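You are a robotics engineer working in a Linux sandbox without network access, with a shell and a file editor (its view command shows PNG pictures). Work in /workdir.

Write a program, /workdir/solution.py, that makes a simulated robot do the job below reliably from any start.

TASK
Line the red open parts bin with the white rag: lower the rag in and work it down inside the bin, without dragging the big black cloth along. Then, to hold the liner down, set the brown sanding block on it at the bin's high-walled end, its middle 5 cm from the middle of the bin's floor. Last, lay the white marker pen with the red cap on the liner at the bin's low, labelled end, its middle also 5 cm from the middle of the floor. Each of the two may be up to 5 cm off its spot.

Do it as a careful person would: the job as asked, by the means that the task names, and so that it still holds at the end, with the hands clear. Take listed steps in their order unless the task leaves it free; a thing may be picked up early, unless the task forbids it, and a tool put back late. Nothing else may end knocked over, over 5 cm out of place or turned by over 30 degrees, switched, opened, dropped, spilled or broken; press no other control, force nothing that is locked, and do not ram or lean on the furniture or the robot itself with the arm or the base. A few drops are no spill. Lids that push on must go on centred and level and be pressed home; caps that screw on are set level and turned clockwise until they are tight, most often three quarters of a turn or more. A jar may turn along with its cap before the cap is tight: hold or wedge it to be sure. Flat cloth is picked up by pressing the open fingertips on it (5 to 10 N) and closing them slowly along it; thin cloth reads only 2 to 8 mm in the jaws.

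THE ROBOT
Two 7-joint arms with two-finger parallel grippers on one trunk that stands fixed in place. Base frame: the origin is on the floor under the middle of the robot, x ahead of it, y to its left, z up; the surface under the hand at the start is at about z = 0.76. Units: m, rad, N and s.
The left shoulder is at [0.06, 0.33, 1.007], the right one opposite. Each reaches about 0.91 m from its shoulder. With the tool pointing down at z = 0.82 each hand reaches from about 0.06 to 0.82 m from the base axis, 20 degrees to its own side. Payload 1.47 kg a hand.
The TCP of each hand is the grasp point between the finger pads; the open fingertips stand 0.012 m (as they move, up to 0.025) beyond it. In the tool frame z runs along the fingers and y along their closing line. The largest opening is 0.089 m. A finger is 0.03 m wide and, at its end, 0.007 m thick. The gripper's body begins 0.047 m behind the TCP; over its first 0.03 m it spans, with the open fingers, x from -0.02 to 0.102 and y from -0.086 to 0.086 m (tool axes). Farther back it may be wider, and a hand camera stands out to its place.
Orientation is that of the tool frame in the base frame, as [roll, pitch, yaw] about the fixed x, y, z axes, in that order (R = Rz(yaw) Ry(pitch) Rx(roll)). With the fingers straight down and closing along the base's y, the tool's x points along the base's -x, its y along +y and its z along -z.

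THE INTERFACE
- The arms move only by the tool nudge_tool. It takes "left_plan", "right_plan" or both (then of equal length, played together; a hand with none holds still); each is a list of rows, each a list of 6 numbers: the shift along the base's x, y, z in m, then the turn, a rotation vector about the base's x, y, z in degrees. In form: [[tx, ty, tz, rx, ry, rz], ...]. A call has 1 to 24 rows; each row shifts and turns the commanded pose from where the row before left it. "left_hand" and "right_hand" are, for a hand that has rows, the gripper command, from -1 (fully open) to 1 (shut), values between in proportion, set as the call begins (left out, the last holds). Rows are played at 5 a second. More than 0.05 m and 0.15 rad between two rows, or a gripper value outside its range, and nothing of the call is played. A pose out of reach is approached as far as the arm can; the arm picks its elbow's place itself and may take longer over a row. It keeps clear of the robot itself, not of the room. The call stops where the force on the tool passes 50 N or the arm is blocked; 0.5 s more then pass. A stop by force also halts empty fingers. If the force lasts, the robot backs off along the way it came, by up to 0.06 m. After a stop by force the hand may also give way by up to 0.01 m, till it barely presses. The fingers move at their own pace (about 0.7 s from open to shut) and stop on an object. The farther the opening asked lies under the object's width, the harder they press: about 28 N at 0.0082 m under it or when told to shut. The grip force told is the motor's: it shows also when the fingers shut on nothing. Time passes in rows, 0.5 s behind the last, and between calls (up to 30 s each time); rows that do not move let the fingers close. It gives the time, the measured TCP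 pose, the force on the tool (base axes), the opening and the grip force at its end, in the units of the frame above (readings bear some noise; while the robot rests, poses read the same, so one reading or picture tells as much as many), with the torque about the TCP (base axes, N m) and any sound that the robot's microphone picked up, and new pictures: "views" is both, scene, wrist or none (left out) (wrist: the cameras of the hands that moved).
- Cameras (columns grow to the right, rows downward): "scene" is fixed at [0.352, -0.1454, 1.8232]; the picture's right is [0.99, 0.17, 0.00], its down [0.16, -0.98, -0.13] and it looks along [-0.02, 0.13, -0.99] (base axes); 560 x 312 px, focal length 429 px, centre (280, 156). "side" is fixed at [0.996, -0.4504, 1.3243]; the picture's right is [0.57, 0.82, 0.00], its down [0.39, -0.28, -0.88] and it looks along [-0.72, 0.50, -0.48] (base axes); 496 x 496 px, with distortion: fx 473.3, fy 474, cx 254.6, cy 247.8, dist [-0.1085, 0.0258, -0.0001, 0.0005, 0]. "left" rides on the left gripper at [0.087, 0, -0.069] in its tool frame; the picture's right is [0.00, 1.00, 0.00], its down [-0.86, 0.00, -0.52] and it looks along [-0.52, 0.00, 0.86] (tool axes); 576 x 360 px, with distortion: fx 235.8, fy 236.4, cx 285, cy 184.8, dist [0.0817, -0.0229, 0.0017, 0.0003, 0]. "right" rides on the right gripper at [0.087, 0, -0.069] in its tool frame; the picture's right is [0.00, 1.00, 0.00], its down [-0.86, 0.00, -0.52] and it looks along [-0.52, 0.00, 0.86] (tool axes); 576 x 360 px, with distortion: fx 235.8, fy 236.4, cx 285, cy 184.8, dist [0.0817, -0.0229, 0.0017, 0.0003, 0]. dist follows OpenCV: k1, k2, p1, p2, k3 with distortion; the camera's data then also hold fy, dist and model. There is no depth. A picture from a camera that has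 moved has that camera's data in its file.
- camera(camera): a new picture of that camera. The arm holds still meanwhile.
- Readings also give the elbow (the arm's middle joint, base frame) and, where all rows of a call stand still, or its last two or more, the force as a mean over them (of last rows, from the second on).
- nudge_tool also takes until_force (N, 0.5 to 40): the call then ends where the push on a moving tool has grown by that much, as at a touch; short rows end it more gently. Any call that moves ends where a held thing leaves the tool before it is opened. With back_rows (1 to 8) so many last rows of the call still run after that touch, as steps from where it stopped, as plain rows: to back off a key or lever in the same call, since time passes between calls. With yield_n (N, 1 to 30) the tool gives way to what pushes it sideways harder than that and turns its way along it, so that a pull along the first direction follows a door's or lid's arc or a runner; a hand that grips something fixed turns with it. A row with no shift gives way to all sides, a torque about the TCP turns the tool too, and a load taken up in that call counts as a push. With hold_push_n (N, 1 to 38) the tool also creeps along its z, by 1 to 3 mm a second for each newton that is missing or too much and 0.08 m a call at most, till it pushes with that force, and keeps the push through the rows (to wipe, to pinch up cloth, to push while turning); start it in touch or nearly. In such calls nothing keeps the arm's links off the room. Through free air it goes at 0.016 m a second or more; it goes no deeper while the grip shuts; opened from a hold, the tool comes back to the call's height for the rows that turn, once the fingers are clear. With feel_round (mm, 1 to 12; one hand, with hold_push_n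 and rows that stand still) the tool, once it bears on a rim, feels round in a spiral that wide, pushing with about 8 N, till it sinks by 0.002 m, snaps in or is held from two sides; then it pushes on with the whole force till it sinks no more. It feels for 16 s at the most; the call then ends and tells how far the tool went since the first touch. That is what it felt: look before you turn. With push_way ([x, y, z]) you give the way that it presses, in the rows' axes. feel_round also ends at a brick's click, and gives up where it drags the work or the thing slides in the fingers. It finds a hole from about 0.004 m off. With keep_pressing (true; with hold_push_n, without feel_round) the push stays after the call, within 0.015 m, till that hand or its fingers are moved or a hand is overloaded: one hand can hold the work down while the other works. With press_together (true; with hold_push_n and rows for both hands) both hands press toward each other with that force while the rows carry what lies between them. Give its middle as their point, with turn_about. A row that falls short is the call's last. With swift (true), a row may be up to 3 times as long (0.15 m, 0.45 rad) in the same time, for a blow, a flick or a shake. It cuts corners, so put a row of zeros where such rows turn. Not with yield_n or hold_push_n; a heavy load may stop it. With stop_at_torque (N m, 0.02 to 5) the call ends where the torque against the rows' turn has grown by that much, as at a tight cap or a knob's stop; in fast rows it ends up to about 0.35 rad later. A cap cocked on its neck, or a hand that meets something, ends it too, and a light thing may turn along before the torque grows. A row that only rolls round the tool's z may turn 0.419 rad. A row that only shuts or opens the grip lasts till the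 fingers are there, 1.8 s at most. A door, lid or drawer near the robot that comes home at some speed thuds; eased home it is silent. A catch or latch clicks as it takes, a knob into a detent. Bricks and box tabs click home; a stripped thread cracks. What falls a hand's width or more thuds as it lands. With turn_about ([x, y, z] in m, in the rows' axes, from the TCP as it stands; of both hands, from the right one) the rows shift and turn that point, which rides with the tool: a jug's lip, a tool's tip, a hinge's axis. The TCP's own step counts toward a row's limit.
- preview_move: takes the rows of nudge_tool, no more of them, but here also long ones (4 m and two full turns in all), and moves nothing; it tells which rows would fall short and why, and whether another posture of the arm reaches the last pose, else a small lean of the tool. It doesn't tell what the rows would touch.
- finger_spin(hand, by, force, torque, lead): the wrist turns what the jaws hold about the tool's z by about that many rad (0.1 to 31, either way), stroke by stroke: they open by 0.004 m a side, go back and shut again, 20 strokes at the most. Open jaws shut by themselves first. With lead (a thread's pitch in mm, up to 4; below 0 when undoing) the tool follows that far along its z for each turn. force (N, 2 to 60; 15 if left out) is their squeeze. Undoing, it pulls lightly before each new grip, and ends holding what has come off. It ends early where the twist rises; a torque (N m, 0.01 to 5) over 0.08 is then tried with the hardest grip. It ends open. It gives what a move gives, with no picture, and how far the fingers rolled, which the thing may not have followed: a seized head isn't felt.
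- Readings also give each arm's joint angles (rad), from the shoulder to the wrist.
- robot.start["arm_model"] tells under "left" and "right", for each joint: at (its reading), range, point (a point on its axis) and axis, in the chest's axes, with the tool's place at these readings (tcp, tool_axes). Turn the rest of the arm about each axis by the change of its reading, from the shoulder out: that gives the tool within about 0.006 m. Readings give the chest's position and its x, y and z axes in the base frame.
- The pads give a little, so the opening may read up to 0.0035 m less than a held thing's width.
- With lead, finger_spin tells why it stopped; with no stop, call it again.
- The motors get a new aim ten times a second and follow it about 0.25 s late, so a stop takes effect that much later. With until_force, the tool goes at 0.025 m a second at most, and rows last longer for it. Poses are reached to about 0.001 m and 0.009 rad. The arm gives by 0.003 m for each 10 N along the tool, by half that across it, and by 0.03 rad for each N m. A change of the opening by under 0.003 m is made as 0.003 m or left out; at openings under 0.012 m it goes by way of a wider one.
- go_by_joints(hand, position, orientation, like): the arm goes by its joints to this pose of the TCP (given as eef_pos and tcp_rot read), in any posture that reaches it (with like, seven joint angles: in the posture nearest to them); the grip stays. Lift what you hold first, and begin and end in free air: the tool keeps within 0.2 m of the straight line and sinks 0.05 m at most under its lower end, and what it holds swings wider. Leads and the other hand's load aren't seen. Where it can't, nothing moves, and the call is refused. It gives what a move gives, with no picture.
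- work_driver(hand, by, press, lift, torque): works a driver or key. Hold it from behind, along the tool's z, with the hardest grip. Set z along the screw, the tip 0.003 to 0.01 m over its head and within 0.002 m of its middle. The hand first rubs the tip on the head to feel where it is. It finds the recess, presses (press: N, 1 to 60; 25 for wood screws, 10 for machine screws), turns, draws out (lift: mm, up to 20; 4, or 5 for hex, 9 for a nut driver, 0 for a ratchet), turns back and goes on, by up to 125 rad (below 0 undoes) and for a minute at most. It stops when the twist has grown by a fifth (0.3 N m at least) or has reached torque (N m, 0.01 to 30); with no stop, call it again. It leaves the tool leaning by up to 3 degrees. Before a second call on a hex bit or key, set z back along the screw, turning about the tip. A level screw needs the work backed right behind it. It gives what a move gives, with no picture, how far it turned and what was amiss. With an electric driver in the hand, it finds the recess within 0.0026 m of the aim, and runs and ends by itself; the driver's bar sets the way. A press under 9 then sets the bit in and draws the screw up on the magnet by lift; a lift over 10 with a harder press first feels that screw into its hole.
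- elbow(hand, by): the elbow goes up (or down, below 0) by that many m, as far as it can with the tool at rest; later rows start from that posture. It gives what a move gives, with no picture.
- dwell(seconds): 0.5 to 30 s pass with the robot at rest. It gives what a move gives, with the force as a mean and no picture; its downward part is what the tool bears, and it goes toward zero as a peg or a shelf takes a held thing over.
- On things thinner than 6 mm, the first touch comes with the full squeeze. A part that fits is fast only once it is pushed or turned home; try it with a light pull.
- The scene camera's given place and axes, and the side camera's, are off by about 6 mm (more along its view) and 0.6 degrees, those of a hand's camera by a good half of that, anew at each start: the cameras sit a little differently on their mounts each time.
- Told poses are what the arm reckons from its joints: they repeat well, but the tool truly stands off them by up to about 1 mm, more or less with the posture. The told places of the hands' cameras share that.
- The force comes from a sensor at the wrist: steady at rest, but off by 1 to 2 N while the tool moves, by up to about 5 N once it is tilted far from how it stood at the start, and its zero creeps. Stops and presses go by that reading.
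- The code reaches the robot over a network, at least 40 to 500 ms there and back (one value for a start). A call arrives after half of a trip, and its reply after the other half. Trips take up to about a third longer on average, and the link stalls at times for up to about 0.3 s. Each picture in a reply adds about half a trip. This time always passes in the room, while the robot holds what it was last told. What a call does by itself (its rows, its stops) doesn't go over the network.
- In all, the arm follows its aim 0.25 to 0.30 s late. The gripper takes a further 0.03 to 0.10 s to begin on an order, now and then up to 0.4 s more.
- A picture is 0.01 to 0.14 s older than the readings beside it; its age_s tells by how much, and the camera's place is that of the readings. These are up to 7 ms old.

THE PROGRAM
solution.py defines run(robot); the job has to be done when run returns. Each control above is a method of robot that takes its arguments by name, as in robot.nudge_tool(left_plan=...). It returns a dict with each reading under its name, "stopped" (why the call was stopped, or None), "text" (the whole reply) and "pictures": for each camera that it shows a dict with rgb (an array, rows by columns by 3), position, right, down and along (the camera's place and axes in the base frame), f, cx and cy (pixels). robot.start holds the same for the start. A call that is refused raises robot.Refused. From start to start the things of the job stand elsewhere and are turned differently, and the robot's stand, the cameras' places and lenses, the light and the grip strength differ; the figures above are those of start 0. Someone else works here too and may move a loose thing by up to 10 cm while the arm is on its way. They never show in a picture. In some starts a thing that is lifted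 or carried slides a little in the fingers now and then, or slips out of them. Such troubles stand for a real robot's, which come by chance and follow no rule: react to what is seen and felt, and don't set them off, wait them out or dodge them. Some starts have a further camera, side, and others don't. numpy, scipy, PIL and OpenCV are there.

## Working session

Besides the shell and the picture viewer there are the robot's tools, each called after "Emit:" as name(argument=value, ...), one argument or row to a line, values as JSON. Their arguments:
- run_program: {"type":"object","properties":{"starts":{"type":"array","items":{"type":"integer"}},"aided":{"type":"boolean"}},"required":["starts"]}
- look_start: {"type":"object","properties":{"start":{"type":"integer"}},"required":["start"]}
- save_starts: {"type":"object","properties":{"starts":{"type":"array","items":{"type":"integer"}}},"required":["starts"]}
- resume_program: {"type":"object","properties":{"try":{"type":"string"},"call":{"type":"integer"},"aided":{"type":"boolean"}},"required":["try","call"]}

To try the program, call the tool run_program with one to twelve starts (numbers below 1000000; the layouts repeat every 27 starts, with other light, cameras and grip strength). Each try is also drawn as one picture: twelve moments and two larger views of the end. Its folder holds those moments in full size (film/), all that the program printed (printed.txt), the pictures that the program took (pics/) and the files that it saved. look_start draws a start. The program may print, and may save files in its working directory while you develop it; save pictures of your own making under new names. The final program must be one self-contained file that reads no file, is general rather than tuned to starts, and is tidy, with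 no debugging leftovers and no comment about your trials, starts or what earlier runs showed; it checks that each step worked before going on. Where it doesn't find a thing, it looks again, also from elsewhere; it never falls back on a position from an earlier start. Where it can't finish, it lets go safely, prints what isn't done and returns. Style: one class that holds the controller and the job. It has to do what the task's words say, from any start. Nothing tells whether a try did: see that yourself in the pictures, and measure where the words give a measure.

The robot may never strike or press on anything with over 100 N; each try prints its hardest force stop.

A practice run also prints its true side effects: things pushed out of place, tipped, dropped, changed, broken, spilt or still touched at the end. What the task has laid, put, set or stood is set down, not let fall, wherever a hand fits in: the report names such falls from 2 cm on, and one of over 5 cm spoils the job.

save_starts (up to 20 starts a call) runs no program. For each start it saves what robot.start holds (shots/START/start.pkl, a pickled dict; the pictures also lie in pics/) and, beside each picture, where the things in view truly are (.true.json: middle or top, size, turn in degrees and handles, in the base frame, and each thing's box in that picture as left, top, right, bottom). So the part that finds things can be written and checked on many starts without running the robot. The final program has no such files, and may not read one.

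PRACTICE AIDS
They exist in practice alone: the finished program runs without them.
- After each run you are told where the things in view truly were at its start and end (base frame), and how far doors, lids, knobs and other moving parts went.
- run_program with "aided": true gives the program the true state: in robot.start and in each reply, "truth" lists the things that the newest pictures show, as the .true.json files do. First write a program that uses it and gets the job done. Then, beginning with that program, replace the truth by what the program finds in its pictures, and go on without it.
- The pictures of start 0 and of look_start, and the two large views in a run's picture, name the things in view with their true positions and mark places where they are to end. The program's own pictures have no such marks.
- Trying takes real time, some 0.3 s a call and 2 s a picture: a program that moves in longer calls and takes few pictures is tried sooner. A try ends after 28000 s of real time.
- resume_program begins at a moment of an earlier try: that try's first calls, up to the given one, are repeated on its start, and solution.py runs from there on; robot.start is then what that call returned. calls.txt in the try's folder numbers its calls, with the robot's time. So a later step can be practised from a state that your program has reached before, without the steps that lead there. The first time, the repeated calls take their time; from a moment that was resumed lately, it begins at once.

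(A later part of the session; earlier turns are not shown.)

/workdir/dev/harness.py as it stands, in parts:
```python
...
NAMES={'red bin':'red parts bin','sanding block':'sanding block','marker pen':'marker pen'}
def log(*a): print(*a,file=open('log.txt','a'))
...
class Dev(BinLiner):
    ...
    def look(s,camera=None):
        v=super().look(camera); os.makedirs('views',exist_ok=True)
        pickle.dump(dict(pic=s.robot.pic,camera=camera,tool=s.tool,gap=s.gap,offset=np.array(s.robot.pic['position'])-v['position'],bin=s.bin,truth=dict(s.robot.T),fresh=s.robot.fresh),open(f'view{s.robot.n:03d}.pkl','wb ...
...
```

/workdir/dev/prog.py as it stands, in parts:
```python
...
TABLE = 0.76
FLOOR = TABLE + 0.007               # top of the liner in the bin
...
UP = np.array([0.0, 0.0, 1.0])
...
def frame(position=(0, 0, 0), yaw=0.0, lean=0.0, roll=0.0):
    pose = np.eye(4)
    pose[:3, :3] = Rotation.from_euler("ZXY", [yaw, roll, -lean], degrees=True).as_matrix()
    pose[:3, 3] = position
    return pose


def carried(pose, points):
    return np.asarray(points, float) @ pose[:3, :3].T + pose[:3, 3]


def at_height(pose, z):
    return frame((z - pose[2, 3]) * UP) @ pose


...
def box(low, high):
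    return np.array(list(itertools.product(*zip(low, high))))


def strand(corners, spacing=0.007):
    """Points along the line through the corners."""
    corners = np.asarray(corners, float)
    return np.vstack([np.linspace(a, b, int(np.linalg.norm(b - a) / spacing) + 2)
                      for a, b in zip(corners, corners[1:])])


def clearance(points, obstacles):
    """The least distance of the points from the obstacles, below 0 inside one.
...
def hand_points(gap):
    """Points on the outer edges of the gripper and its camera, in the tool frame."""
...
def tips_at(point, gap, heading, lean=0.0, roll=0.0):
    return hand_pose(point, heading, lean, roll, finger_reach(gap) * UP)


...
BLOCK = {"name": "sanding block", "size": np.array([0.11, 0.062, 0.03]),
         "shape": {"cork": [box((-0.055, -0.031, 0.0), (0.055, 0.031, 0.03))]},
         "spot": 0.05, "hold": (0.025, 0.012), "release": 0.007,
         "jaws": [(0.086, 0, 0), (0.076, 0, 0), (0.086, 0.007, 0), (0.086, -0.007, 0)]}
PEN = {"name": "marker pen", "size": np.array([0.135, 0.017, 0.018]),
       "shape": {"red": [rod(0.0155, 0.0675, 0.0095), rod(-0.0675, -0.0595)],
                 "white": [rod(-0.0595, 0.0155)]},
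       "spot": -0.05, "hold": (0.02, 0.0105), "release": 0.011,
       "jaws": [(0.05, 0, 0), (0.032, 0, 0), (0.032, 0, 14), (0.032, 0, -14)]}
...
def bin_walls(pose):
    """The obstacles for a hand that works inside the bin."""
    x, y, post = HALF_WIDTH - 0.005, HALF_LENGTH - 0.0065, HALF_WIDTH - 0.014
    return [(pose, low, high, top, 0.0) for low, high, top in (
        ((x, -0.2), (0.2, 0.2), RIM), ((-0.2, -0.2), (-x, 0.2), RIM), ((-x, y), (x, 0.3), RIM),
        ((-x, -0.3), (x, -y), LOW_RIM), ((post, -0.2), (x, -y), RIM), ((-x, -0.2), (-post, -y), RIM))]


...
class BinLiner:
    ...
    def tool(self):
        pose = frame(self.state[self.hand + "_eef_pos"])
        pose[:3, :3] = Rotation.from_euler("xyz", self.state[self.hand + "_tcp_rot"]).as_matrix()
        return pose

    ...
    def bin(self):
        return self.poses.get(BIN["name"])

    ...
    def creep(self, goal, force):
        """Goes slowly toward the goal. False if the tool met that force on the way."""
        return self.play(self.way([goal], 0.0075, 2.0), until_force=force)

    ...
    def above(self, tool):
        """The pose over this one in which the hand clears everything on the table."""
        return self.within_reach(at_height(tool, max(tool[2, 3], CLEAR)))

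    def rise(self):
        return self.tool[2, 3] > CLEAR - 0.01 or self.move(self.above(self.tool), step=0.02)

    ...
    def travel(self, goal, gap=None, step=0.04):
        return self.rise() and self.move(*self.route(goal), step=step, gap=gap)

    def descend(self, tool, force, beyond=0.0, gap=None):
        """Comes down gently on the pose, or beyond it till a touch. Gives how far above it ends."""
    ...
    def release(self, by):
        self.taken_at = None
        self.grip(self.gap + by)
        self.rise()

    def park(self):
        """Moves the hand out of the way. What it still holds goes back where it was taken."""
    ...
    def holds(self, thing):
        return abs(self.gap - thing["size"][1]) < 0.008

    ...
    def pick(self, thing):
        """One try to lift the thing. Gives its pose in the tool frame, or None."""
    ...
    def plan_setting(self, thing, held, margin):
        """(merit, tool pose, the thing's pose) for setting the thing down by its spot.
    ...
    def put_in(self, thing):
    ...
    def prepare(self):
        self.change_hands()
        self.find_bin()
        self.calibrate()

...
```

```bash
cd /workdir && for s in 1 8; do echo == $s; grep "REL\|left the" runs/018_start$s/log.txt | cut -c1-110; done
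```

```text
== 1
  REL plan [ 2.4  0.  13.8]
  REL sanding block [ 0.9 -0.4 13.7] 0 0.0624 25.4
  REL sanding block [ 0.7  0.3 14.3] 0 0.0624 24.6
  REL sanding block [ 1.1 -0.3 13.6] 0 0.0624 25.3
  REL down 0.062
  REL plan [ 2.4  0.  13.8]
  REL sanding block [ 1.2  0.  14.3] 0 0.062 24.9
  REL sanding block [ 1.6  0.1 13.8] 0 0.062 24.9
  REL sanding block [-0.  -0.3 18.1] 0 0.062 24.7
  REL down 0.062
#58 t=126.0/193 r n=10 [0.445, -0.42, 0.856] F [0.1, -0.2, 0.2] gap 0.0 J7 -0.7 STOP row 4 (right hand): the h
  REL lost
  REL plan [ 2.4  0.  13.8]
  REL sanding block [-1.9  0.4 21.7] 0 0.062 24.8
  REL sanding block [-4.1  0.9 26.2] 1 0.062 24.8
  REL sanding block [-6.1 -0.1 33.9] 3 0.062 24.5
  REL down 0.062
  REL plan [ 0.5  0.  23.6]
  REL marker pen [ 0.1 -0.8 26.7] 1 0.0168 25.5
  REL marker pen [-0.4 -1.4 26. ] 1 0.0168 25.7
#100 t=214.1/336 l n=6 [0.344, 0.179, 0.95] F [0.3, 0.1, -0.4] gap 0.0 J7 0.4 STOP row 3 (left hand): the held
  REL marker pen [ -4.9 -18.  191.1] 0 0.0 19.8
  REL plan [ 0.5  0.  23.6]
  REL marker pen [-0.8 -1.2 24.9] 0 0.0168 25.2
  REL marker pen [-0.7 -0.8 24.1] 1 0.0168 24.9
  REL marker pen [-0.3 -0.6 24.5] 1 0.0168 24.4
  REL down 0.0168
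#130 t=274.3/437 l n=9 [0.4, 0.167, 0.857] F [-0.4, -0.2, 0.1] gap 0.0 J7 0.8 STOP row 4 (left hand): the held
  REL lost
  REL plan [ 0.5  0.  23.6]
  REL marker pen [-0.2 -1.5 24.2] 1 0.0168 24.8
  REL marker pen [-0.6 -1.  24. ] 1 0.0168 24.8
  REL marker pen [-0.1 -1.  25.1] 1 0.0168 24.7
  REL down 0.0168
== 8
  REL plan [ 2.4  0.  13.8]
  REL sanding block [-1.8 -1.  17.5] 2 0.062 27.6
  REL sanding block [-2.1 -0.6 17.3] 2 0.062 27.7
  REL sanding block [-1.1 -0.7 17.3] 2 0.062 28.3
  REL down 0.062
  REL lost
  REL plan [ 2.4  0.  13.8]
  REL sanding block [-0.2 -0.  13.2] 0 0.062 28.4
  REL sanding block [-0.4 -0.6 13.6] 0 0.062 28.1
  REL sanding block [-0.8 -0.5 13.2] 0 0.062 27.6
  REL down 0.062
  REL plan [ 2.4 -0.  13.8]
  REL sanding block [-1.1 -0.7 13.9] 0 0.062 27.1
  REL sanding block [-0.7 -1.1 13.6] 0 0.062 27.9
  REL sanding block [-1.  -0.3 12.8] 0 0.062 28.6
  REL down 0.062
  REL plan [ 0.5 -0.  23.6]
  REL marker pen [-1.6  0.8 23. ] 0 0.0168 27.4
  REL marker pen [-0.9  1.6 23.5] 0 0.0168 27.4
  REL marker pen [-1.4  0.8 23.2] 0 0.0168 28.3
  REL down 0.0168
  REL plan [ 0.5 -0.  23.6]
  REL marker pen [-1.9  1.5 24.2] 0 0.0168 28.1
  REL marker pen [-1.3  1.3 24.4] 0 0.0168 27.6
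  REL marker pen [-1.8  0.9 23.6] 0 0.0168 28.3
  REL down 0.0168
  REL plan [ 0.5 -0.  23.6]
  REL marker pen [-2.   0.9 23.1] 0 0.0168 27.7
  REL marker pen [-1.8  1.4 23.8] 0 0.0168 28.3
  REL marker pen [-2.5  1.1 24. ] 1 0.0168 28.0
  REL down 0.0168
  REL plan [ 0.5 -0.  23.6]
  REL marker pen [-1.8  0.9 23.6] 0 0.0168 27.7
  REL marker pen [-1.8  1.1 23.2] 0 0.0168 27.4
  REL marker pen [-2.3  1.5 22.9] 0 0.0168 27.7
  REL down 0.0168
```

```bash
cd /workdir
cat > /tmp/t.py <<'EOF'
import sys; sys.path.insert(0,'/workdir/dev')
from prog import *
B=frame((0,0,TABLE))
for th,vs in ((BLOCK,(.025,.03,.035,.04,.05)),(PEN,(-.04,-.05,-.06))):
  w=th['size'][1]; g=hand_points(w+th['release']); outline=strand(box(-th['size']/2,th['size']/2)*(1,1,0))
  for lean in (10,15,20,25,30):
    for ahead in (0,.01,.02):
      h=.002+.016*np.sin(np.radians(lean))
      held=np.linalg.inv(tips_at((ahead,0,h),w,0,lean)); out=''
      for v in vs:
        best=(-1,)
        for yaw in range(0,360,3):
          for x in (-.012,-.008,-.004,0,.004,.008,.012):
            if not 30<yaw%90<60: continue
            p=B@frame((x,v,FLOOR-TABLE),yaw); t=p@np.linalg.inv(held)
            r=min(clearance(carried(t,g),bin_walls(B)),clearance(carried(p,outline),bin_walls(B))+.002)
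            if r>best[0]+1e-6: best=(r,yaw,x)
        out+=f' | v{v:.3f} {best[0]*1000:5.1f} {best[1]:3d} {best[2]*1000:3.0f}'
      print(th['name'][:4],'lean',lean,'ahead',f'{ahead:.2f}',out)
EOF
python /tmp/t.py
```

```text
sand lean 10 ahead 0.00  | v0.025   0.1  54   8 | v0.030   0.1  54   8 | v0.035   0.1 234  -8 | v0.040  -0.1 234  -8 | v0.050  -2.9  39  -4
sand lean 10 ahead 0.01  | v0.025   0.1  51   0 | v0.030   0.1 231   0 | v0.035   0.1 231   0 | v0.040   0.1 231   0 | v0.050  -0.6 231   0
sand lean 10 ahead 0.02  | v0.025  -0.2 234   4 | v0.030  -0.2 234   4 | v0.035  -0.2 234   4 | v0.040  -0.2 234   4 | v0.050  -0.2 234   4
sand lean 15 ahead 0.00  | v0.025   1.3  51  12 | v0.030   1.3  51  12 | v0.035   1.3  51  12 | v0.040   1.3  51  12 | v0.050   0.2  45   8
sand lean 15 ahead 0.01  | v0.025   0.8  48   4 | v0.030   0.8  48   4 | v0.035   0.8  48   4 | v0.040   0.8 228  -4 | v0.050  -1.8  39   0
sand lean 15 ahead 0.02  | v0.025   1.4  51   0 | v0.030   1.4 231   0 | v0.035   1.4 231   0 | v0.040   1.4 231   0 | v0.050  -0.0 228   4
sand lean 20 ahead 0.00  | v0.025  -0.8  45  12 | v0.030  -0.8  45  12 | v0.035  -0.8  45  12 | v0.040  -0.8  45  12 | v0.050  -0.8  45  12
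sand lean 20 ahead 0.01  | v0.025   1.9  45   8 | v0.030   1.9  45   8 | v0.035   1.9  45   8 | v0.040   1.9  45   8 | v0.050   1.9  45   8
sand lean 20 ahead 0.02  | v0.025   4.4  45   4 | v0.030   4.4  45   4 | v0.035   4.4  45   4 | v0.040   4.4  45   4 | v0.050   2.2  45   4
sand lean 25 ahead 0.00  | v0.025  -5.8  48  12 | v0.030  -5.8  48  12 | v0.035  -5.8  48  12 | v0.040  -5.8  48  12 | v0.050  -5.8  48  12
sand lean 25 ahead 0.01  | v0.025  -0.1  51  12 | v0.030  -0.1  51  12 | v0.035  -0.1  51  12 | v0.040  -0.1  51  12 | v0.050  -0.1  51  12
sand lean 25 ahead 0.02  | v0.025   2.2  51   8 | v0.030   2.2  51   8 | v0.035   2.2  51   8 | v0.040   2.2  51   8 | v0.050   1.4  45   8
sand lean 30 ahead 0.00  | v0.025 -10.1  51  12 | v0.030 -10.1  51  12 | v0.035 -10.1  51  12 | v0.040 -10.1  51  12 | v0.050 -10.1  51  12
sand lean 30 ahead 0.01  | v0.025  -4.9  54  12 | v0.030  -4.9  54  12 | v0.035  -4.9  54  12 | v0.040  -4.9  54  12 | v0.050  -4.9  54  12
sand lean 30 ahead 0.02  | v0.025   0.4  54  12 | v0.030   0.4  54  12 | v0.035   0.4  54  12 | v0.040   0.4  54  12 | v0.050   0.3  54  12
mark lean 10 ahead 0.00  | v-0.040   6.7  57   4 | v-0.050   3.4  54   4 | v-0.060   0.1  42   0
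mark lean 10 ahead 0.01  | v-0.040   8.0  57   0 | v-0.050   4.1  51  -4 | v-0.060   0.1  42  -8
mark lean 10 ahead 0.02  | v-0.040   6.5  57  -4 | v-0.050   3.4  54  -8 | v-0.060  -0.7  45 -12
mark lean 15 ahead 0.00  | v-0.040   8.4  57  12 | v-0.050   3.8  51  12 | v-0.060   2.2 219 -12
mark lean 15 ahead 0.01  | v-0.040   7.0  57   8 | v-0.050   5.1  51   4 | v-0.060   2.6  33   8
mark lean 15 ahead 0.02  | v-0.040   8.1  57   0 | v-0.050   3.9  48  -4 | v-0.060   2.6  33   0
mark lean 20 ahead 0.00  | v-0.040   3.4  57  12 | v-0.050   1.8  57  12 | v-0.060  -0.7 225 -12
mark lean 20 ahead 0.01  | v-0.040   7.6  54  12 | v-0.050   5.9 228 -12 | v-0.060   2.1 219 -12
mark lean 20 ahead 0.02  | v-0.040   8.9  51   8 | v-0.050   8.4  45   8 | v-0.060   3.9  39   8
mark lean 25 ahead 0.00  | v-0.040  -1.7  57  12 | v-0.050  -1.7  57  12 | v-0.060  -5.2  51  12
mark lean 25 ahead 0.01  | v-0.040   2.7  57  12 | v-0.050   1.8  57  12 | v-0.060  -1.5 225 -12
mark lean 25 ahead 0.02  | v-0.040   6.5  54  12 | v-0.050   5.2 231 -12 | v-0.060   1.5 222 -12
mark lean 30 ahead 0.00  | v-0.040  -6.5  57  12 | v-0.050  -6.5  57  12 | v-0.060  -8.2  57  12
mark lean 30 ahead 0.01  | v-0.040  -2.3  57  12 | v-0.050  -2.3  57  12 | v-0.060  -6.1  51  12
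mark lean 30 ahead 0.02  | v-0.040   1.9  57  12 | v-0.050   1.8  57  12 | v-0.060  -2.5 225 -12
```

```bash
cd /workdir && cat > solution.py <<'EOF'
import sys; sys.path.insert(0,'/workdir/dev')
from harness import *
G={'A':((.025,.012),(.02,.0105)),'B':((.02,.008),(.015,.0072)),'C':((0,.008),(0,.0072))}
def run(robot):
    d=Dev(robot); d.prepare()
    for k,th in enumerate((BLOCK,PEN)):
        home=None
        for g in 'BCACABABCBAC':
            th['hold']=G[g][k]; n=d.robot.n; rise=d.rise; lifted=[]
            def r():
                if d.holds(th): lifted.append(1)
                return rise()
            d.rise=r
            try: h=d.pick(th)
            except RuntimeError as e: log('  REL fail',e); break
            finally: d.rise=rise
            if h is None:
                log('  REL',g,th['name'],'DROP-lift' if lifted else 'nograsp'); continue
            T=d.tool
            if home is None: home=d.taken_at
            d.travel(frame((.1,0,0))@T,step=.03)
            if not d.holds(th): log('  REL',g,th['name'],'DROP-carry'); d.taken_at=None; continue
            d.descend(at_height(home,d.taken_at[2,3]+.035),3.5)
            if not d.holds(th): log('  REL',g,th['name'],'DROP-down'); d.taken_at=None; continue
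            d.look(); t=d.robot.T[NAMES[th['name']]]
            log('  REL',g,th['name'],'held',np.round(1000*(carried(np.linalg.inv(d.tool),t['centre'])-carried(h,th['size'][2]/2*UP))),t['tilt'] if k==0 else '')
            d.creep(at_height(home,d.taken_at[2,3]-.005),3.5); d.poses[th['name']]=at_height(d.tool@h,TABLE); d.release(.012)
EOF
```

```text
(no output)
```

Emit:
run_program(
  starts=[1,8,2,3,10],
  aided=true,
)

```text
start 1: the program ran to its end; ended at 786 s after 412 calls; force stops 0; side effects: sanding block was dropped, not set down; sanding block was let fall 10 cm into its place; picture: runs/019_start1/film.png
truly, at the start (base frame, m): white rag middle [0.728, -0.085, 0.771], its own corners [[0.571, -0.084, 0.762], [0.65, -0.143, 0.761], [0.902, -0.166, 0.761], [0.785, 0.019, 0.761]], 90% lying open; red parts bin middle [0.409, -0.095, 0.822], turned -159.0 degrees; sanding block middle [0.447, -0.414, 0.775], turned 24.0 degrees; reject bin top [0.409, -0.095, 0.764], turned -159.0 degrees; marker pen middle [0.3, 0.176, 0.769], turned 150.0 degrees; sanded steel tube middle [0.679, 0.287, 0.778], turned -13.0 degrees; sanded steel tube middle [0.684, 0.279, 0.767], turned -13.0 degrees; sanded steel tube middle [0.69, 0.298, 0.778], turned -13.0 degrees; sanded steel tube middle [0.69, 0.291, 0.767], turned -13.0 degrees; sanded steel tube middle [0.688, 0.312, 0.778], turned -13.0 degrees
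truly, at the end (base frame, m): white rag middle [0.728, -0.085, 0.771], its own corners [[0.571, -0.084, 0.762], [0.65, -0.143, 0.761], [0.902, -0.166, 0.761], [0.785, 0.019, 0.761]], 90% lying open; red parts bin middle [0.409, -0.095, 0.822], turned -159.0 degrees; sanding block middle [0.479, -0.324, 0.775], turned 44.0 degrees; reject bin top [0.409, -0.095, 0.764], turned -159.0 degrees; marker pen middle [0.313, 0.168, 0.768], turned 151.0 degrees; sander lever middle [0.63, -0.471, 0.867], turned to -11.0 degrees (shut -11.0, open 1.0); sanded steel tube middle [0.679, 0.287, 0.778], turned -13.0 degrees; sanded steel tube middle [0.684, 0.279, 0.767], turned -13.0 degrees; sanded steel tube middle [0.69, 0.298, 0.778], turned -13.0 degrees; air sander middle [0.63, -0.484, 0.818], turned -90.0 degrees; sanded steel tube middle [0.69, 0.291, 0.767], turned -13.0 degrees; sanded steel tube middle [0.688, 0.312, 0.778], turned -13.0 degrees; sanded steel tube middle [0.687, 0.318, 0.767], turned -13.0 degrees; sanded steel tube middle [0.69, 0.325, 0.777], turned -13.0 degrees
truly, parts that move: sander lever turns from -11 (shut) to 1 (open) degrees: -11 at the start, -11 to -11 on the way, -11 at the end; sander pad turns from 0 (shut) to 360 (open) degrees: -0 at the start, -0 to -0 on the way, -0 at the end; blow gun trigger turns from 0 (shut) to 15 (open) degrees: -0 at the start, -0 to -0 on the way, -0 at the end

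start 8: the program ran to its end; ended at 792 s after 439 calls; force stops 0; side effects: sanding block was dropped, not set down; sanding block was let fall 6 cm into its place; picture: runs/019_start8/film.png
truly, at the start (base frame, m): white rag middle [0.678, -0.035, 0.771], its own corners [[0.521, -0.034, 0.762], [0.6, -0.093, 0.761], [0.852, -0.116, 0.761], [0.735, 0.069, 0.761]], 90% lying open; red parts bin middle [0.277, -0.014, 0.822], turned 3.0 degrees; sanding block middle [0.327, -0.377, 0.775], turned 40.0 degrees; reject bin top [0.277, -0.014, 0.764], turned 3.0 degrees; marker pen middle [0.254, 0.206, 0.769], turned 175.0 degrees; sander lever middle [0.58, -0.421, 0.867], turned to -11.0 degrees (shut -11.0, open 1.0)
truly, at the end (base frame, m): 
truly, parts that move: sander lever turns from -11 (shut) to 1 (open) degrees: -11 at the start, -11 to -11 on the way, -11 at the end; sander pad turns from 0 (shut) to 360 (open) degrees: -0 at the start, -0 to -0 on the way, -0 at the end; blow gun trigger turns from 0 (shut) to 15 (open) degrees: -0 at the start, -0 to -0 on the way, -0 at the end

start 2: the program ran to its end; ended at 543 s after 317 calls; force stops 0; side effects: none; picture: runs/019_start2/film.png
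truly, at the start (base frame, m): white rag middle [0.728, -0.035, 0.771], its own corners [[0.571, -0.034, 0.762], [0.65, -0.093, 0.761], [0.902, -0.116, 0.761], [0.785, 0.069, 0.761]], 90% lying open; red parts bin middle [0.414, 0.066, 0.822], turned -18.0 degrees; sanding block middle [0.456, -0.193, 0.775], turned 7.0 degrees; reject bin top [0.414, 0.066, 0.764], turned -18.0 degrees; marker pen middle [0.446, 0.3, 0.769], turned -93.0 degrees
truly, at the end (base frame, m): white rag middle [0.728, -0.035, 0.771], its own corners [[0.571, -0.034, 0.762], [0.65, -0.093, 0.761], [0.902, -0.116, 0.761], [0.785, 0.069, 0.761]], 90% lying open; red parts bin middle [0.414, 0.066, 0.822], turned -18.0 degrees; sanding block middle [0.456, -0.198, 0.791], turned 48.0 degrees; reject bin top [0.414, 0.066, 0.764], turned -18.0 degrees; marker pen middle [0.445, 0.286, 0.768], turned -93.0 degrees; sanded steel tube middle [0.679, 0.337, 0.778], turned -13.0 degrees; sanded steel tube middle [0.684, 0.329, 0.767], turned -13.0 degrees; sanded steel tube middle [0.69, 0.348, 0.778], turned -13.0 degrees; sanded steel tube middle [0.688, 0.362, 0.778], turned -13.0 degrees; sanded steel tube middle [0.695, 0.38, 0.788], turned -13.0 degrees; sanded steel tube middle [0.69, 0.375, 0.777], turned -13.0 degrees; sanded steel tube middle [0.67, 0.45, 0.798], turned -14.0 degrees; sanded steel tube middle [0.683, 0.404, 0.777], turned -14.0 degrees; sanded steel tube middle [0.69, 0.388, 0.777], turned -13.0 degrees; sanded steel tube middle [0.685, 0.417, 0.777], turned -14.0 degrees; sanded steel tube middle [0.674, 0.456, 0.787], turned -15.0 degrees
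truly, parts that move: sander lever turns from -11 (shut) to 1 (open) degrees: -11 at the start, -11 to -11 on the way, -11 at the end; sander pad turns from 0 (shut) to 360 (open) degrees: -0 at the start, -0 to -0 on the way, -0 at the end

start 3: the program ran to its end; ended at 854 s after 463 calls; force stops 0; side effects: none; picture: runs/019_start3/film.png
truly, at the start (base frame, m): white rag middle [0.728, -0.035, 0.771], its own corners [[0.571, -0.034, 0.762], [0.65, -0.093, 0.761], [0.902, -0.116, 0.761], [0.785, 0.069, 0.761]], 90% lying open; red parts bin middle [0.394, -0.058, 0.822], turned -79.0 degrees; sanding block middle [0.432, -0.225, 0.775], turned -157.0 degrees; reject bin top [0.394, -0.058, 0.764], turned -79.0 degrees; marker pen middle [0.29, 0.161, 0.769], turned 67.0 degrees
truly, at the end (base frame, m): white rag middle [0.728, -0.035, 0.771], its own corners [[0.571, -0.034, 0.762], [0.65, -0.093, 0.761], [0.902, -0.116, 0.761], [0.785, 0.069, 0.761]], 90% lying open; red parts bin middle [0.394, -0.058, 0.822], turned -79.0 degrees; sanding block middle [0.45, -0.217, 0.775], turned -157.0 degrees; reject bin top [0.394, -0.058, 0.764], turned -79.0 degrees; marker pen middle [0.296, 0.174, 0.769], turned 68.0 degrees; sander lever middle [0.63, -0.421, 0.867], turned to -11.0 degrees (shut -11.0, open 1.0); air sander middle [0.63, -0.434, 0.818], turned -90.0 degrees
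truly, parts that move: sander lever turns from -11 (shut) to 1 (open) degrees: -11 at the start, -11 to -11 on the way, -11 at the end; sander pad turns from 0 (shut) to 360 (open) degrees: -0 at the start, -0 to -0 on the way, -0 at the end

start 10: the program ran to its end; ended at 938 s after 470 calls; force stops 0; side effects: none; picture: runs/019_start10/film.png
truly, at the start (base frame, m): white rag middle [0.778, -0.085, 0.771], its own corners [[0.621, -0.084, 0.762], [0.7, -0.143, 0.761], [0.952, -0.166, 0.761], [0.835, 0.019, 0.761]], 90% lying open; red parts bin middle [0.452, -0.1, 0.822], turned 169.0 degrees; sanding block middle [0.49, -0.408, 0.775], turned -147.0 degrees; reject bin top [0.452, -0.1, 0.764], turned 169.0 degrees; marker pen middle [0.421, 0.145, 0.769], turned -147.0 degrees
truly, at the end (base frame, m): white rag middle [0.778, -0.085, 0.771], its own corners [[0.621, -0.084, 0.762], [0.7, -0.143, 0.761], [0.952, -0.166, 0.761], [0.835, 0.019, 0.761]], 90% lying open; red parts bin middle [0.452, -0.1, 0.822], turned 169.0 degrees; sanding block middle [0.471, -0.311, 0.775], turned -151.0 degrees; reject bin top [0.452, -0.1, 0.764], turned 169.0 degrees; marker pen middle [0.406, 0.133, 0.769], turned 33.0 degrees; sanded steel tube middle [0.729, 0.287, 0.778], turned -13.0 degrees; sanded steel tube middle [0.734, 0.279, 0.767], turned -13.0 degrees; sanded steel tube middle [0.74, 0.298, 0.778], turned -13.0 degrees; sanded steel tube middle [0.738, 0.312, 0.778], turned -13.0 degrees; sanded steel tube middle [0.74, 0.325, 0.777], turned -13.0 degrees; sanded steel tube middle [0.745, 0.33, 0.788], turned -13.0 degrees; sanded steel tube middle [0.733, 0.354, 0.777], turned -14.0 degrees; sanded steel tube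 middle [0.72, 0.4, 0.798], turned -14.0 degrees; sanded steel tube middle [0.735, 0.367, 0.777], turned -14.0 degrees; sanded steel tube middle [0.739, 0.38, 0.777], turned -14.0 degrees; sanded steel tube middle [0.741, 0.387, 0.787], turned -14.0 degrees
truly, parts that move: sander lever turns from -11 (shut) to 1 (open) degrees: -11 at the start, -11 to -11 on the way, -11 at the end; sander pad turns from 0 (shut) to 360 (open) degrees: -0 at the start, -0 to -0 on the way, -0 at the end; blow gun trigger turns from 0 (shut) to 15 (open) degrees: -0 at the start, -0 to -0 on the way, -0 at the end
```

```bash
cd /workdir; for s in 1 8 2 3 10; do echo == $s; grep "REL" runs/019_start$s/log.txt | cut -c7-70 | sed 's/sanding block/blk/;s/marker pen/pen/;s/\. */ /g' | paste -sd';' ; done
```

```text
== 1
B blk DROP-lift;C blk DROP-lift;A blk DROP-lift;C blk held [-0 -0 -0 ] 180;A blk DROP-lift;B blk DROP-down;A blk DROP-lift;B blk held [-2 0 -1 ] 0;C blk held [-1 -0 -1 ] 0;B blk held [-1 1 -0 ] 0;A blk held [-1 -0 0 ] 0;C blk DROP-lift;B pen held [-2 -2 3 ] ;C pen held [-1 -1 1 ] ;A pen DROP-carry;C pen held [-2 -2 2 ] ;A pen held [-1 -1 0 ] ;B pen DROP-carry;A pen DROP-lift;B pen held [-1 -1 1 ] ;C pen held [-1 -2 -1 ] ;B pen DROP-lift;A pen DROP-lift;C pen held [-1 -1 2 ] 
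== 8
B blk held [-3 -1 -1 ] 0;C blk held [-6 -1 5 ] 1;A blk DROP-lift;C blk DROP-carry;A blk held [-3 -1 2 ] 176;B blk held [-3 -0 -1 ] 180;A blk DROP-lift;B blk DROP-lift;C blk held [-4 -1 2 ] 179;B blk held [-3 -1 -2 ] 179;A blk DROP-lift;C blk held [-3 -0 1 ] 180;B pen held [-15 0 33 ] ;C pen held [-28 0 28 ] ;A pen held [-10 0 35 ] ;C pen DROP-down;A pen DROP-lift;B pen held [-14 -0 32 ] ;A pen DROP-carry;B pen held [-15 -1 33 ] ;C pen held [-28 0 28 ] ;B pen held [-15 -0 32 ] ;A pen held [-8 0 34 ] ;C pen held [-29 -0 28 ] 
== 2
B blk held [-1 0 0 ] 0;C blk held [-0 0 0 ] 0;A blk DROP-down;fail the blk is nowhere to be seen;B pen held [0 1 2 ] ;C pen nograsp;A pen held [-1 2 1 ] ;C pen held [0 1 0 ] ;A pen held [0 1 2 ] ;B pen held [0 2 0 ] ;A pen held [-0 1 1 ] ;B pen held [-1 2 4 ] ;C pen held [-2 2 5 ] ;B pen DROP-lift;A pen held [1 1 0 ] ;C pen held [-0 2 1 ] 
== 3
B blk held [-1 -0 -1 ] 0;C blk held [-1 -0 0 ] 0;A blk held [-0 -0 1 ] 0;C blk held [-0 -0 -0 ] 0;A blk held [ 0 -1 1 ] 0;B blk held [ 1 -0 0 ] 0;A blk held [-1 -0 1 ] 0;B blk held [ 0 -1 1 ] 0;C blk held [-1 -0 1 ] 0;B blk held [ 1 -0 1 ] 1;A blk held [0 0 1 ] 0;C blk held [-1 -0 1 ] 0;B pen held [-1 2 -0 ] ;C pen held [-2 1 -2 ] ;A pen held [-1 1 -0 ] ;C pen held [-2 1 -2 ] ;A pen held [-2 1 -2 ] ;B pen held [-2 0 -1 ] ;A pen held [-2 1 1 ] ;B pen held [-3 1 0 ] ;C pen held [-4 1 1 ] ;B pen held [-1 1 -2 ] ;A pen held [-2 1 1 ] ;C pen held [-3 1 0 ] 
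== 10
B blk nograsp;C blk held [ 1 -1 0 ] 0;A blk held [ 0 -1 1 ] 1;C blk held [-0 -0 0 ] 0;A blk held [ 1 -1 1 ] 0;B blk held [ 0 -1 1 ] 1;A blk held [ 1 -0 0 ] 0;B blk held [0 0 0 ] 0;C blk held [-0 -1 0 ] 1;B blk held [ 0 -0 -0 ] 0;A blk held [ 0 -0 1 ] 1;C blk held [-0 0 -1 ] 0;B pen held [-3 2 0 ] ;C pen held [-1 -2 1 ] ;A pen held [-2 2 -1 ] ;C pen held [ 0 -1 1 ] ;A pen held [-2 2 -1 ] ;B pen held [-3 2 1 ] ;A pen held [-4 2 0 ] ;B pen held [-3 1 -0 ] ;C pen held [ 0 -1 1 ] ;B pen held [-2 2 0 ] ;A pen held [-2 2 -0 ] ;C pen held [ 1 -1 -0 ] 
```

```bash
cd /workdir
n=$(grep -n "REL A sanding" runs/019_start8/log.txt | tail -1 | cut -d: -f1); sed -n "$((n-6)),$((n+30))p" runs/019_start8/log.txt | grep -v "best\|see red" | cut -c1-170; echo; n=$(grep -n "DROP-down" runs/019_start2/log.txt | cut -d: -f1); sed -n "$((n-4)),$((n+8))p" runs/019_start2/log.txt | cut -c1-170
```

```text
#159 t=331.5/581 r n=2 right=-0.93 [0.346, -0.366, 0.95] F [-0.1, 0.8, -0.5] gap 0.086 J7 -0.4 
#160 t=338.6/592 r n=22 until=4.00 [0.346, -0.365, 0.792] F [-0.1, 0.9, -0.2] gap 0.086 J7 -0.4 
#161 t=340.6/596 r n=2 right=1.00 [0.346, -0.365, 0.792] F [-0.1, 0.5, 0.0] gap 0.062 J7 -0.4 
  in_fingers err [3.6 1.8 1.2] -0.1 tilt 180 -> err [1.7 0.2 1.2] -0.1 tilt 180
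#163 t=342.9/602 r n=9 [0.345, -0.365, 0.912] F [-0.1, 0.9, -0.1] gap 0.0 J7 -0.4 STOP row 7 (right hand): the held thing left the tool; the commanded pose 
#164 t=344.6/605 r n=2 right=-0.93 [0.345, -0.365, 0.912] F [-0.2, 0.8, -0.3] gap 0.0855 J7 -0.4 
  REL A sanding block DROP-lift
#165 t=346.2/607 r n=3 [0.345, -0.364, 0.95] F [-0.2, 0.7, -0.4] gap 0.0855 J7 -0.4 
#166 t=347.7/609 r n=4 right=-1.00 [0.278, -0.414, 1.015] F [-0.1, 0.7, -0.4] gap 0.0887 J7 -0.5 
  #167 see sanding block [ 0.329 -0.381  0.76 ] err [ 1.9 -0.2  0. ] 0.1 tilt 180 [1.   0.96 0.  ]
#168 t=350.9/615 r n=4 right=-0.93 [0.324, -0.387, 0.95] F [-0.4, 0.6, -0.2] gap 0.0855 J7 -0.6 
  #169 see sanding block [ 0.33 -0.38  0.76] err [3.1 0.6 0. ] 0.1 tilt 180 [1.   0.96 0.  ]
#170 t=352.4/618 r n=2 right=-0.93 [0.326, -0.386, 0.95] F [-0.2, 0.5, -0.2] gap 0.0855 J7 -0.6 
#171 t=359.8/629 r n=22 until=4.00 [0.326, -0.386, 0.788] F [-0.3, 0.7, -0.3] gap 0.0855 J7 -0.6 
#172 t=361.3/633 r n=2 right=1.00 [0.325, -0.386, 0.788] F [-0.9, 0.6, 1.3] gap 0.062 J7 -0.6 
  in_fingers err [2.1 1.3 1.2] 0.0 tilt 180 -> err [1.4 0.5 1.2] 0.0 tilt 180
#174 t=364.3/641 r n=10 [0.325, -0.386, 0.95] F [-0.3, 0.6, -1.0] gap 0.062 J7 -0.6 
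  truth sanding block [0.328, -0.382, 0.775] 48.0 -> [0.327, -0.382, 0.937] 48.0 180
#175 t=366.1/644 r n=5 [0.426, -0.386, 0.95] F [-0.5, 0.7, -0.7] gap 0.062 J7 -0.6 
  truth sanding block [0.327, -0.382, 0.937] 48.0 -> [0.428, -0.382, 0.936] 48.0 180
#176 t=367.6/648 r n=4 [0.34, -0.367, 0.95] F [-0.1, 0.5, -0.7] gap 0.062 J7 -0.4 
  truth sanding block [0.428, -0.382, 0.936] 48.0 -> [0.342, -0.364, 0.936] 39.0 180
#177 t=373.4/660 r n=18 until=3.50 [0.34, -0.367, 0.822] F [-0.2, 0.6, -0.8] gap 0.062 J7 -0.4 
  truth sanding block [0.342, -0.364, 0.936] 39.0 -> [0.343, -0.364, 0.808] 40.0 180
  REL C sanding block held [-3. -0.  1.] 180
#179 t=376.1/667 r n=6 until=3.50 [0.34, -0.367, 0.788] F [-0.5, 0.6, -0.1] gap 0.062 J7 -0.4 STOP row 6 (right hand): force by as much as was a
  truth sanding block [0.343, -0.364, 0.808] 40.0 -> [0.343, -0.364, 0.775] 40.0 180
#180 t=377.5/669 r n=2 right=-0.66 [0.34, -0.367, 0.788] F [-0.1, 0.6, -0.4] gap 0.074 J7 -0.4 
#181 t=380.2/673 r n=10 [0.34, -0.367, 0.951] F [0.1, 0.7, -0.4] gap 0.074 J7 -0.4 
  #182 see marker pen None
  #182 see marker pen None
  #183 see marker pen [0.24  0.194 0.76 ] err [-13.8 -12.4   0. ] 0.3 tilt 0 [1.   0.69 0.  ]
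#184 t=385.2/684 r n=7 right=-1.00 [0.319, -0.52, 1.119] F [-0.4, 0.6, -0.7] gap 0.0887 J7 -0.1 
#185 t=390.3/692 l n=21 left_=-1.00 [0.337, 0.019, 1.027] F [-0.1, -0.2, 0.2] gap 0.0887 J7 -2.0 

#55 t=113.8/199 r n=5 [0.595, -0.186, 0.951] F [0.0, -0.2, -0.7] gap 0.062 J7 0.4 
  truth sanding block [0.476, -0.188, 0.935] 8.0 -> [0.576, -0.189, 0.935] 8.0 0
#56 t=115.9/203 r n=6 [0.469, -0.191, 0.95] F [0.5, 0.0, -0.6] gap 0.0 J7 -0.2 STOP row 6 (right hand): the held thing left the tool; the commanded pose 
  truth sanding block [0.576, -0.189, 0.935] 8.0 -> [0.456, -0.198, 0.791] 48.0 90
  REL A sanding block DROP-down
#57 t=117.6/205 r n=4 right=-1.00 [0.412, -0.198, 1.016] F [0.2, -0.2, -0.4] gap 0.0888 J7 -0.2 
  #58 see red bin [0.416 0.063 0.76 ] err [ 2.4 -3.5  0.5] 2.3 tilt 0 [0.69 0.97 0.02]
  #58 see sanding block None
  #59 see sanding block None
  #59 see sanding block None
  #60 see sanding block None
  #60 see sanding block None
  #61 see sanding block [ 0.411 -0.249  0.76 ] err [-44.7 -50.9 -16. ] 10.8 tilt 90 [1.   0.62 0.11]
```

```bash
cd /workdir && sed -i 's/"hold": (0.025, 0.012)/"hold": (0.022, 0.008)/; s/"hold": (0.02, 0.0105)/"hold": (0.018, 0.0072)/' dev/prog.py && cat > solution.py <<'EOF'
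import sys; sys.path.insert(0,'/workdir/dev')
from harness import *
def run(robot):
    d=Dev(robot); y=d.robot.T['red parts bin']['centre'][1]
    case={-0.058:'table',-0.1:'bin',0.092:'binfar',-0.002:'leave'}[round(y,3)]; print(case)
    d.prepare(); th=BLOCK
    h=None
    while h is None: h=d.pick(th)
    if case!='table':
        _,tool,pose=d.plan_setting(th,h,.01)
        if case=='binfar': tool=frame(-0.055*d.bin[:3,1])@tool
        d.travel(d.above(tool)); d.creep(at_height(tool,.88),3.5)
    d.poses[th['name']]=at_height(d.tool@h,TABLE); d.release(.012)
    if case!='leave': d.put_in(th)
    d.park()
EOF
```

```text
(no output)
```

Emit:
run_program(
  starts=[3,10,11,12],
  aided=true,
)

```text
start 3: the program ran to its end; ended at 91 s after 54 calls; force stops 0; side effects: none; picture: runs/020_start3/film.png
truly, at the start (base frame, m): white rag middle [0.728, -0.035, 0.771], its own corners [[0.571, -0.034, 0.762], [0.65, -0.093, 0.761], [0.902, -0.116, 0.761], [0.785, 0.069, 0.761]], 90% lying open; red parts bin middle [0.394, -0.058, 0.822], turned -79.0 degrees; sanding block middle [0.432, -0.225, 0.775], turned -157.0 degrees; reject bin top [0.394, -0.058, 0.764], turned -79.0 degrees; marker pen middle [0.29, 0.161, 0.769], turned 67.0 degrees
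truly, at the end (base frame, m): white rag middle [0.728, -0.035, 0.771], its own corners [[0.571, -0.034, 0.762], [0.65, -0.093, 0.761], [0.902, -0.116, 0.761], [0.785, 0.069, 0.761]], 90% lying open; red parts bin middle [0.394, -0.058, 0.823], turned -79.0 degrees; sanding block middle [0.437, -0.057, 0.779], turned -37.0 degrees; reject bin top [0.394, -0.058, 0.764], turned -79.0 degrees; marker pen middle [0.29, 0.161, 0.769], turned 67.0 degrees; sander lever middle [0.63, -0.421, 0.867], turned to -11.0 degrees (shut -11.0, open 1.0)
truly, parts that move: sander lever turns from -11 (shut) to 1 (open) degrees: -11 at the start, -11 to -11 on the way, -11 at the end; sander pad turns from 0 (shut) to 360 (open) degrees: -0 at the start, -0 to -0 on the way, -0 at the end
table
The sanding block is set down on its spot.

start 10: the program crashed; ended at 60 s after 35 calls; force stops 0; side effects: sanding block was dropped, not set down; sanding block was let fall 9 cm into its place; picture: runs/020_start10/film.png
truly, at the start (base frame, m): white rag middle [0.778, -0.085, 0.771], its own corners [[0.621, -0.084, 0.762], [0.7, -0.143, 0.761], [0.952, -0.166, 0.761], [0.835, 0.019, 0.761]], 90% lying open; red parts bin middle [0.452, -0.1, 0.822], turned 169.0 degrees; sanding block middle [0.49, -0.408, 0.775], turned -147.0 degrees; reject bin top [0.452, -0.1, 0.764], turned 169.0 degrees; marker pen middle [0.421, 0.145, 0.769], turned -147.0 degrees
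truly, at the end (base frame, m): white rag middle [0.778, -0.085, 0.771], its own corners [[0.621, -0.084, 0.762], [0.7, -0.143, 0.761], [0.952, -0.166, 0.761], [0.835, 0.019, 0.761]], 90% lying open; red parts bin middle [0.452, -0.1, 0.823], turned 169.0 degrees; sanding block middle [0.448, -0.143, 0.779], turned 116.0 degrees; reject bin top [0.452, -0.1, 0.764], turned 169.0 degrees; marker pen middle [0.421, 0.145, 0.769], turned -147.0 degrees
truly, parts that move: sander lever turns from -11 (shut) to 1 (open) degrees: -11 at the start, -11 to -11 on the way, -11 at the end; sander pad turns from 0 (shut) to 360 (open) degrees: -0 at the start, -0 to -0 on the way, -0 at the end; blow gun trigger turns from 0 (shut) to 15 (open) degrees: -0 at the start, -0 to -0 on the way, -0 at the end
bin
Traceback (most recent call last):
  File "solution.py", line 14, in run
    if case!='leave': d.put_in(th)
                      ~~~~~~~~^^^^
  File "/workdir/dev/prog.py", line 1015, in put_in
    held = self.pick(thing)
  File "/workdir/dev/prog.py", line 933, in pick
    self.make_room(thing, pose, hazards)
    ~~~~~~~~~~~~~~^^^^^^^^^^^^^^^^^^^^^^
  File "/workdir/dev/prog.py", line 925, in make_room
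    raise RuntimeError(f"there is no room to take hold of the {thing['name']}")
RuntimeError: there is no room to take hold of the sanding block

start 11: the program crashed; ended at 181 s after 818 calls; force stops 0; side effects: none; picture: runs/020_start11/film.png
truly, at the start (base frame, m): white rag middle [0.728, -0.035, 0.771], its own corners [[0.571, -0.034, 0.762], [0.65, -0.093, 0.761], [0.902, -0.116, 0.761], [0.785, 0.069, 0.761]], 90% lying open; red parts bin middle [0.397, 0.092, 0.822], turned 2.0 degrees; sanding block middle [0.549, -0.236, 0.775], turned 20.0 degrees; reject bin top [0.397, 0.092, 0.764], turned 2.0 degrees; marker pen middle [0.463, 0.301, 0.769], turned -85.0 degrees
truly, at the end (base frame, m): white rag middle [0.728, -0.035, 0.771], its own corners [[0.571, -0.034, 0.762], [0.65, -0.093, 0.761], [0.902, -0.116, 0.761], [0.785, 0.069, 0.761]], 90% lying open; red parts bin middle [0.397, 0.092, 0.823], turned 2.0 degrees; sanding block middle [0.372, 0.142, 0.795], turned 88.0 degrees; reject bin top [0.397, 0.092, 0.764], turned 2.0 degrees; marker pen middle [0.463, 0.301, 0.769], turned -85.0 degrees; sanded steel tube middle [0.702, 0.513, 0.798], turned -16.0 degrees; sanded steel tube middle [0.705, 0.526, 0.798], turned -16.0 degrees; sanded steel tube middle [0.71, 0.517, 0.788], turned -16.0 degrees; sanded steel tube middle [0.694, 0.486, 0.798], turned -15.0 degrees; sanded steel tube middle [0.705, 0.505, 0.787], turned -15.0 degrees; sanded steel tube middle [0.711, 0.532, 0.788], turned -16.0 degrees; sanded steel tube middle [0.736, 0.426, 0.766], turned -14.0 degrees; sanded steel tube middle [0.717, 0.523, 0.777], turned -16.0 degrees; sanded steel tube middle [0.698, 0.492, 0.788], turned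 -15.0 degrees; sanded steel tube middle [0.697, 0.478, 0.788], turned -15.0 degrees; sanded steel tube middle [0.719, 0.536, 0.777], turned -16.0 degrees
truly, parts that move: sander lever turns from -11 (shut) to 1 (open) degrees: -11 at the start, -11 to -11 on the way, -11 at the end; sander pad turns from 0 (shut) to 360 (open) degrees: -0 at the start, -0 to -0 on the way, -0 at the end; blow gun trigger turns from 0 (shut) to 15 (open) degrees: -0 at the start, -0 to -0 on the way, -0 at the end
binfar
Traceback (most recent call last):
  File "solution.py", line 14, in run
    if case!='leave': d.put_in(th)
                      ~~~~~~~~^^^^
  File "/workdir/dev/prog.py", line 1025, in put_in
    raise RuntimeError(f"the {thing['name']} won't stay on its spot")
RuntimeError: the sanding block won't stay on its spot

start 12: the program ran to its end; ended at 56 s after 33 calls; force stops 0; side effects: sanding block was dropped, not set down; sanding block was let fall 9 cm into its place; picture: runs/020_start12/film.png
truly, at the start (base frame, m): white rag middle [0.728, -0.035, 0.771], its own corners [[0.571, -0.034, 0.762], [0.65, -0.093, 0.761], [0.902, -0.116, 0.761], [0.785, 0.069, 0.761]], 90% lying open; red parts bin middle [0.326, -0.002, 0.822], turned -87.0 degrees; sanding block middle [0.44, -0.198, 0.775], turned 69.0 degrees; reject bin top [0.326, -0.002, 0.764], turned -87.0 degrees; marker pen middle [0.29, 0.186, 0.769], turned -28.0 degrees; sander lever middle [0.63, -0.421, 0.867], turned to -11.0 degrees (shut -11.0, open 1.0)
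truly, at the end (base frame, m): white rag middle [0.728, -0.035, 0.771], its own corners [[0.571, -0.034, 0.762], [0.65, -0.093, 0.761], [0.902, -0.116, 0.761], [0.785, 0.069, 0.761]], 90% lying open; red parts bin middle [0.326, -0.002, 0.823], turned -87.0 degrees; sanding block middle [0.358, -0.006, 0.779], turned 58.0 degrees; reject bin top [0.326, -0.002, 0.764], turned -87.0 degrees; marker pen middle [0.29, 0.186, 0.769], turned -28.0 degrees; sander lever middle [0.63, -0.421, 0.867], turned to -11.0 degrees (shut -11.0, open 1.0)
truly, parts that move: sander lever turns from -11 (shut) to 1 (open) degrees: -11 at the start, -11 to -11 on the way, -11 at the end; sander pad turns from 0 (shut) to 360 (open) degrees: -0 at the start, -0 to -0 on the way, -0 at the end
leave
```

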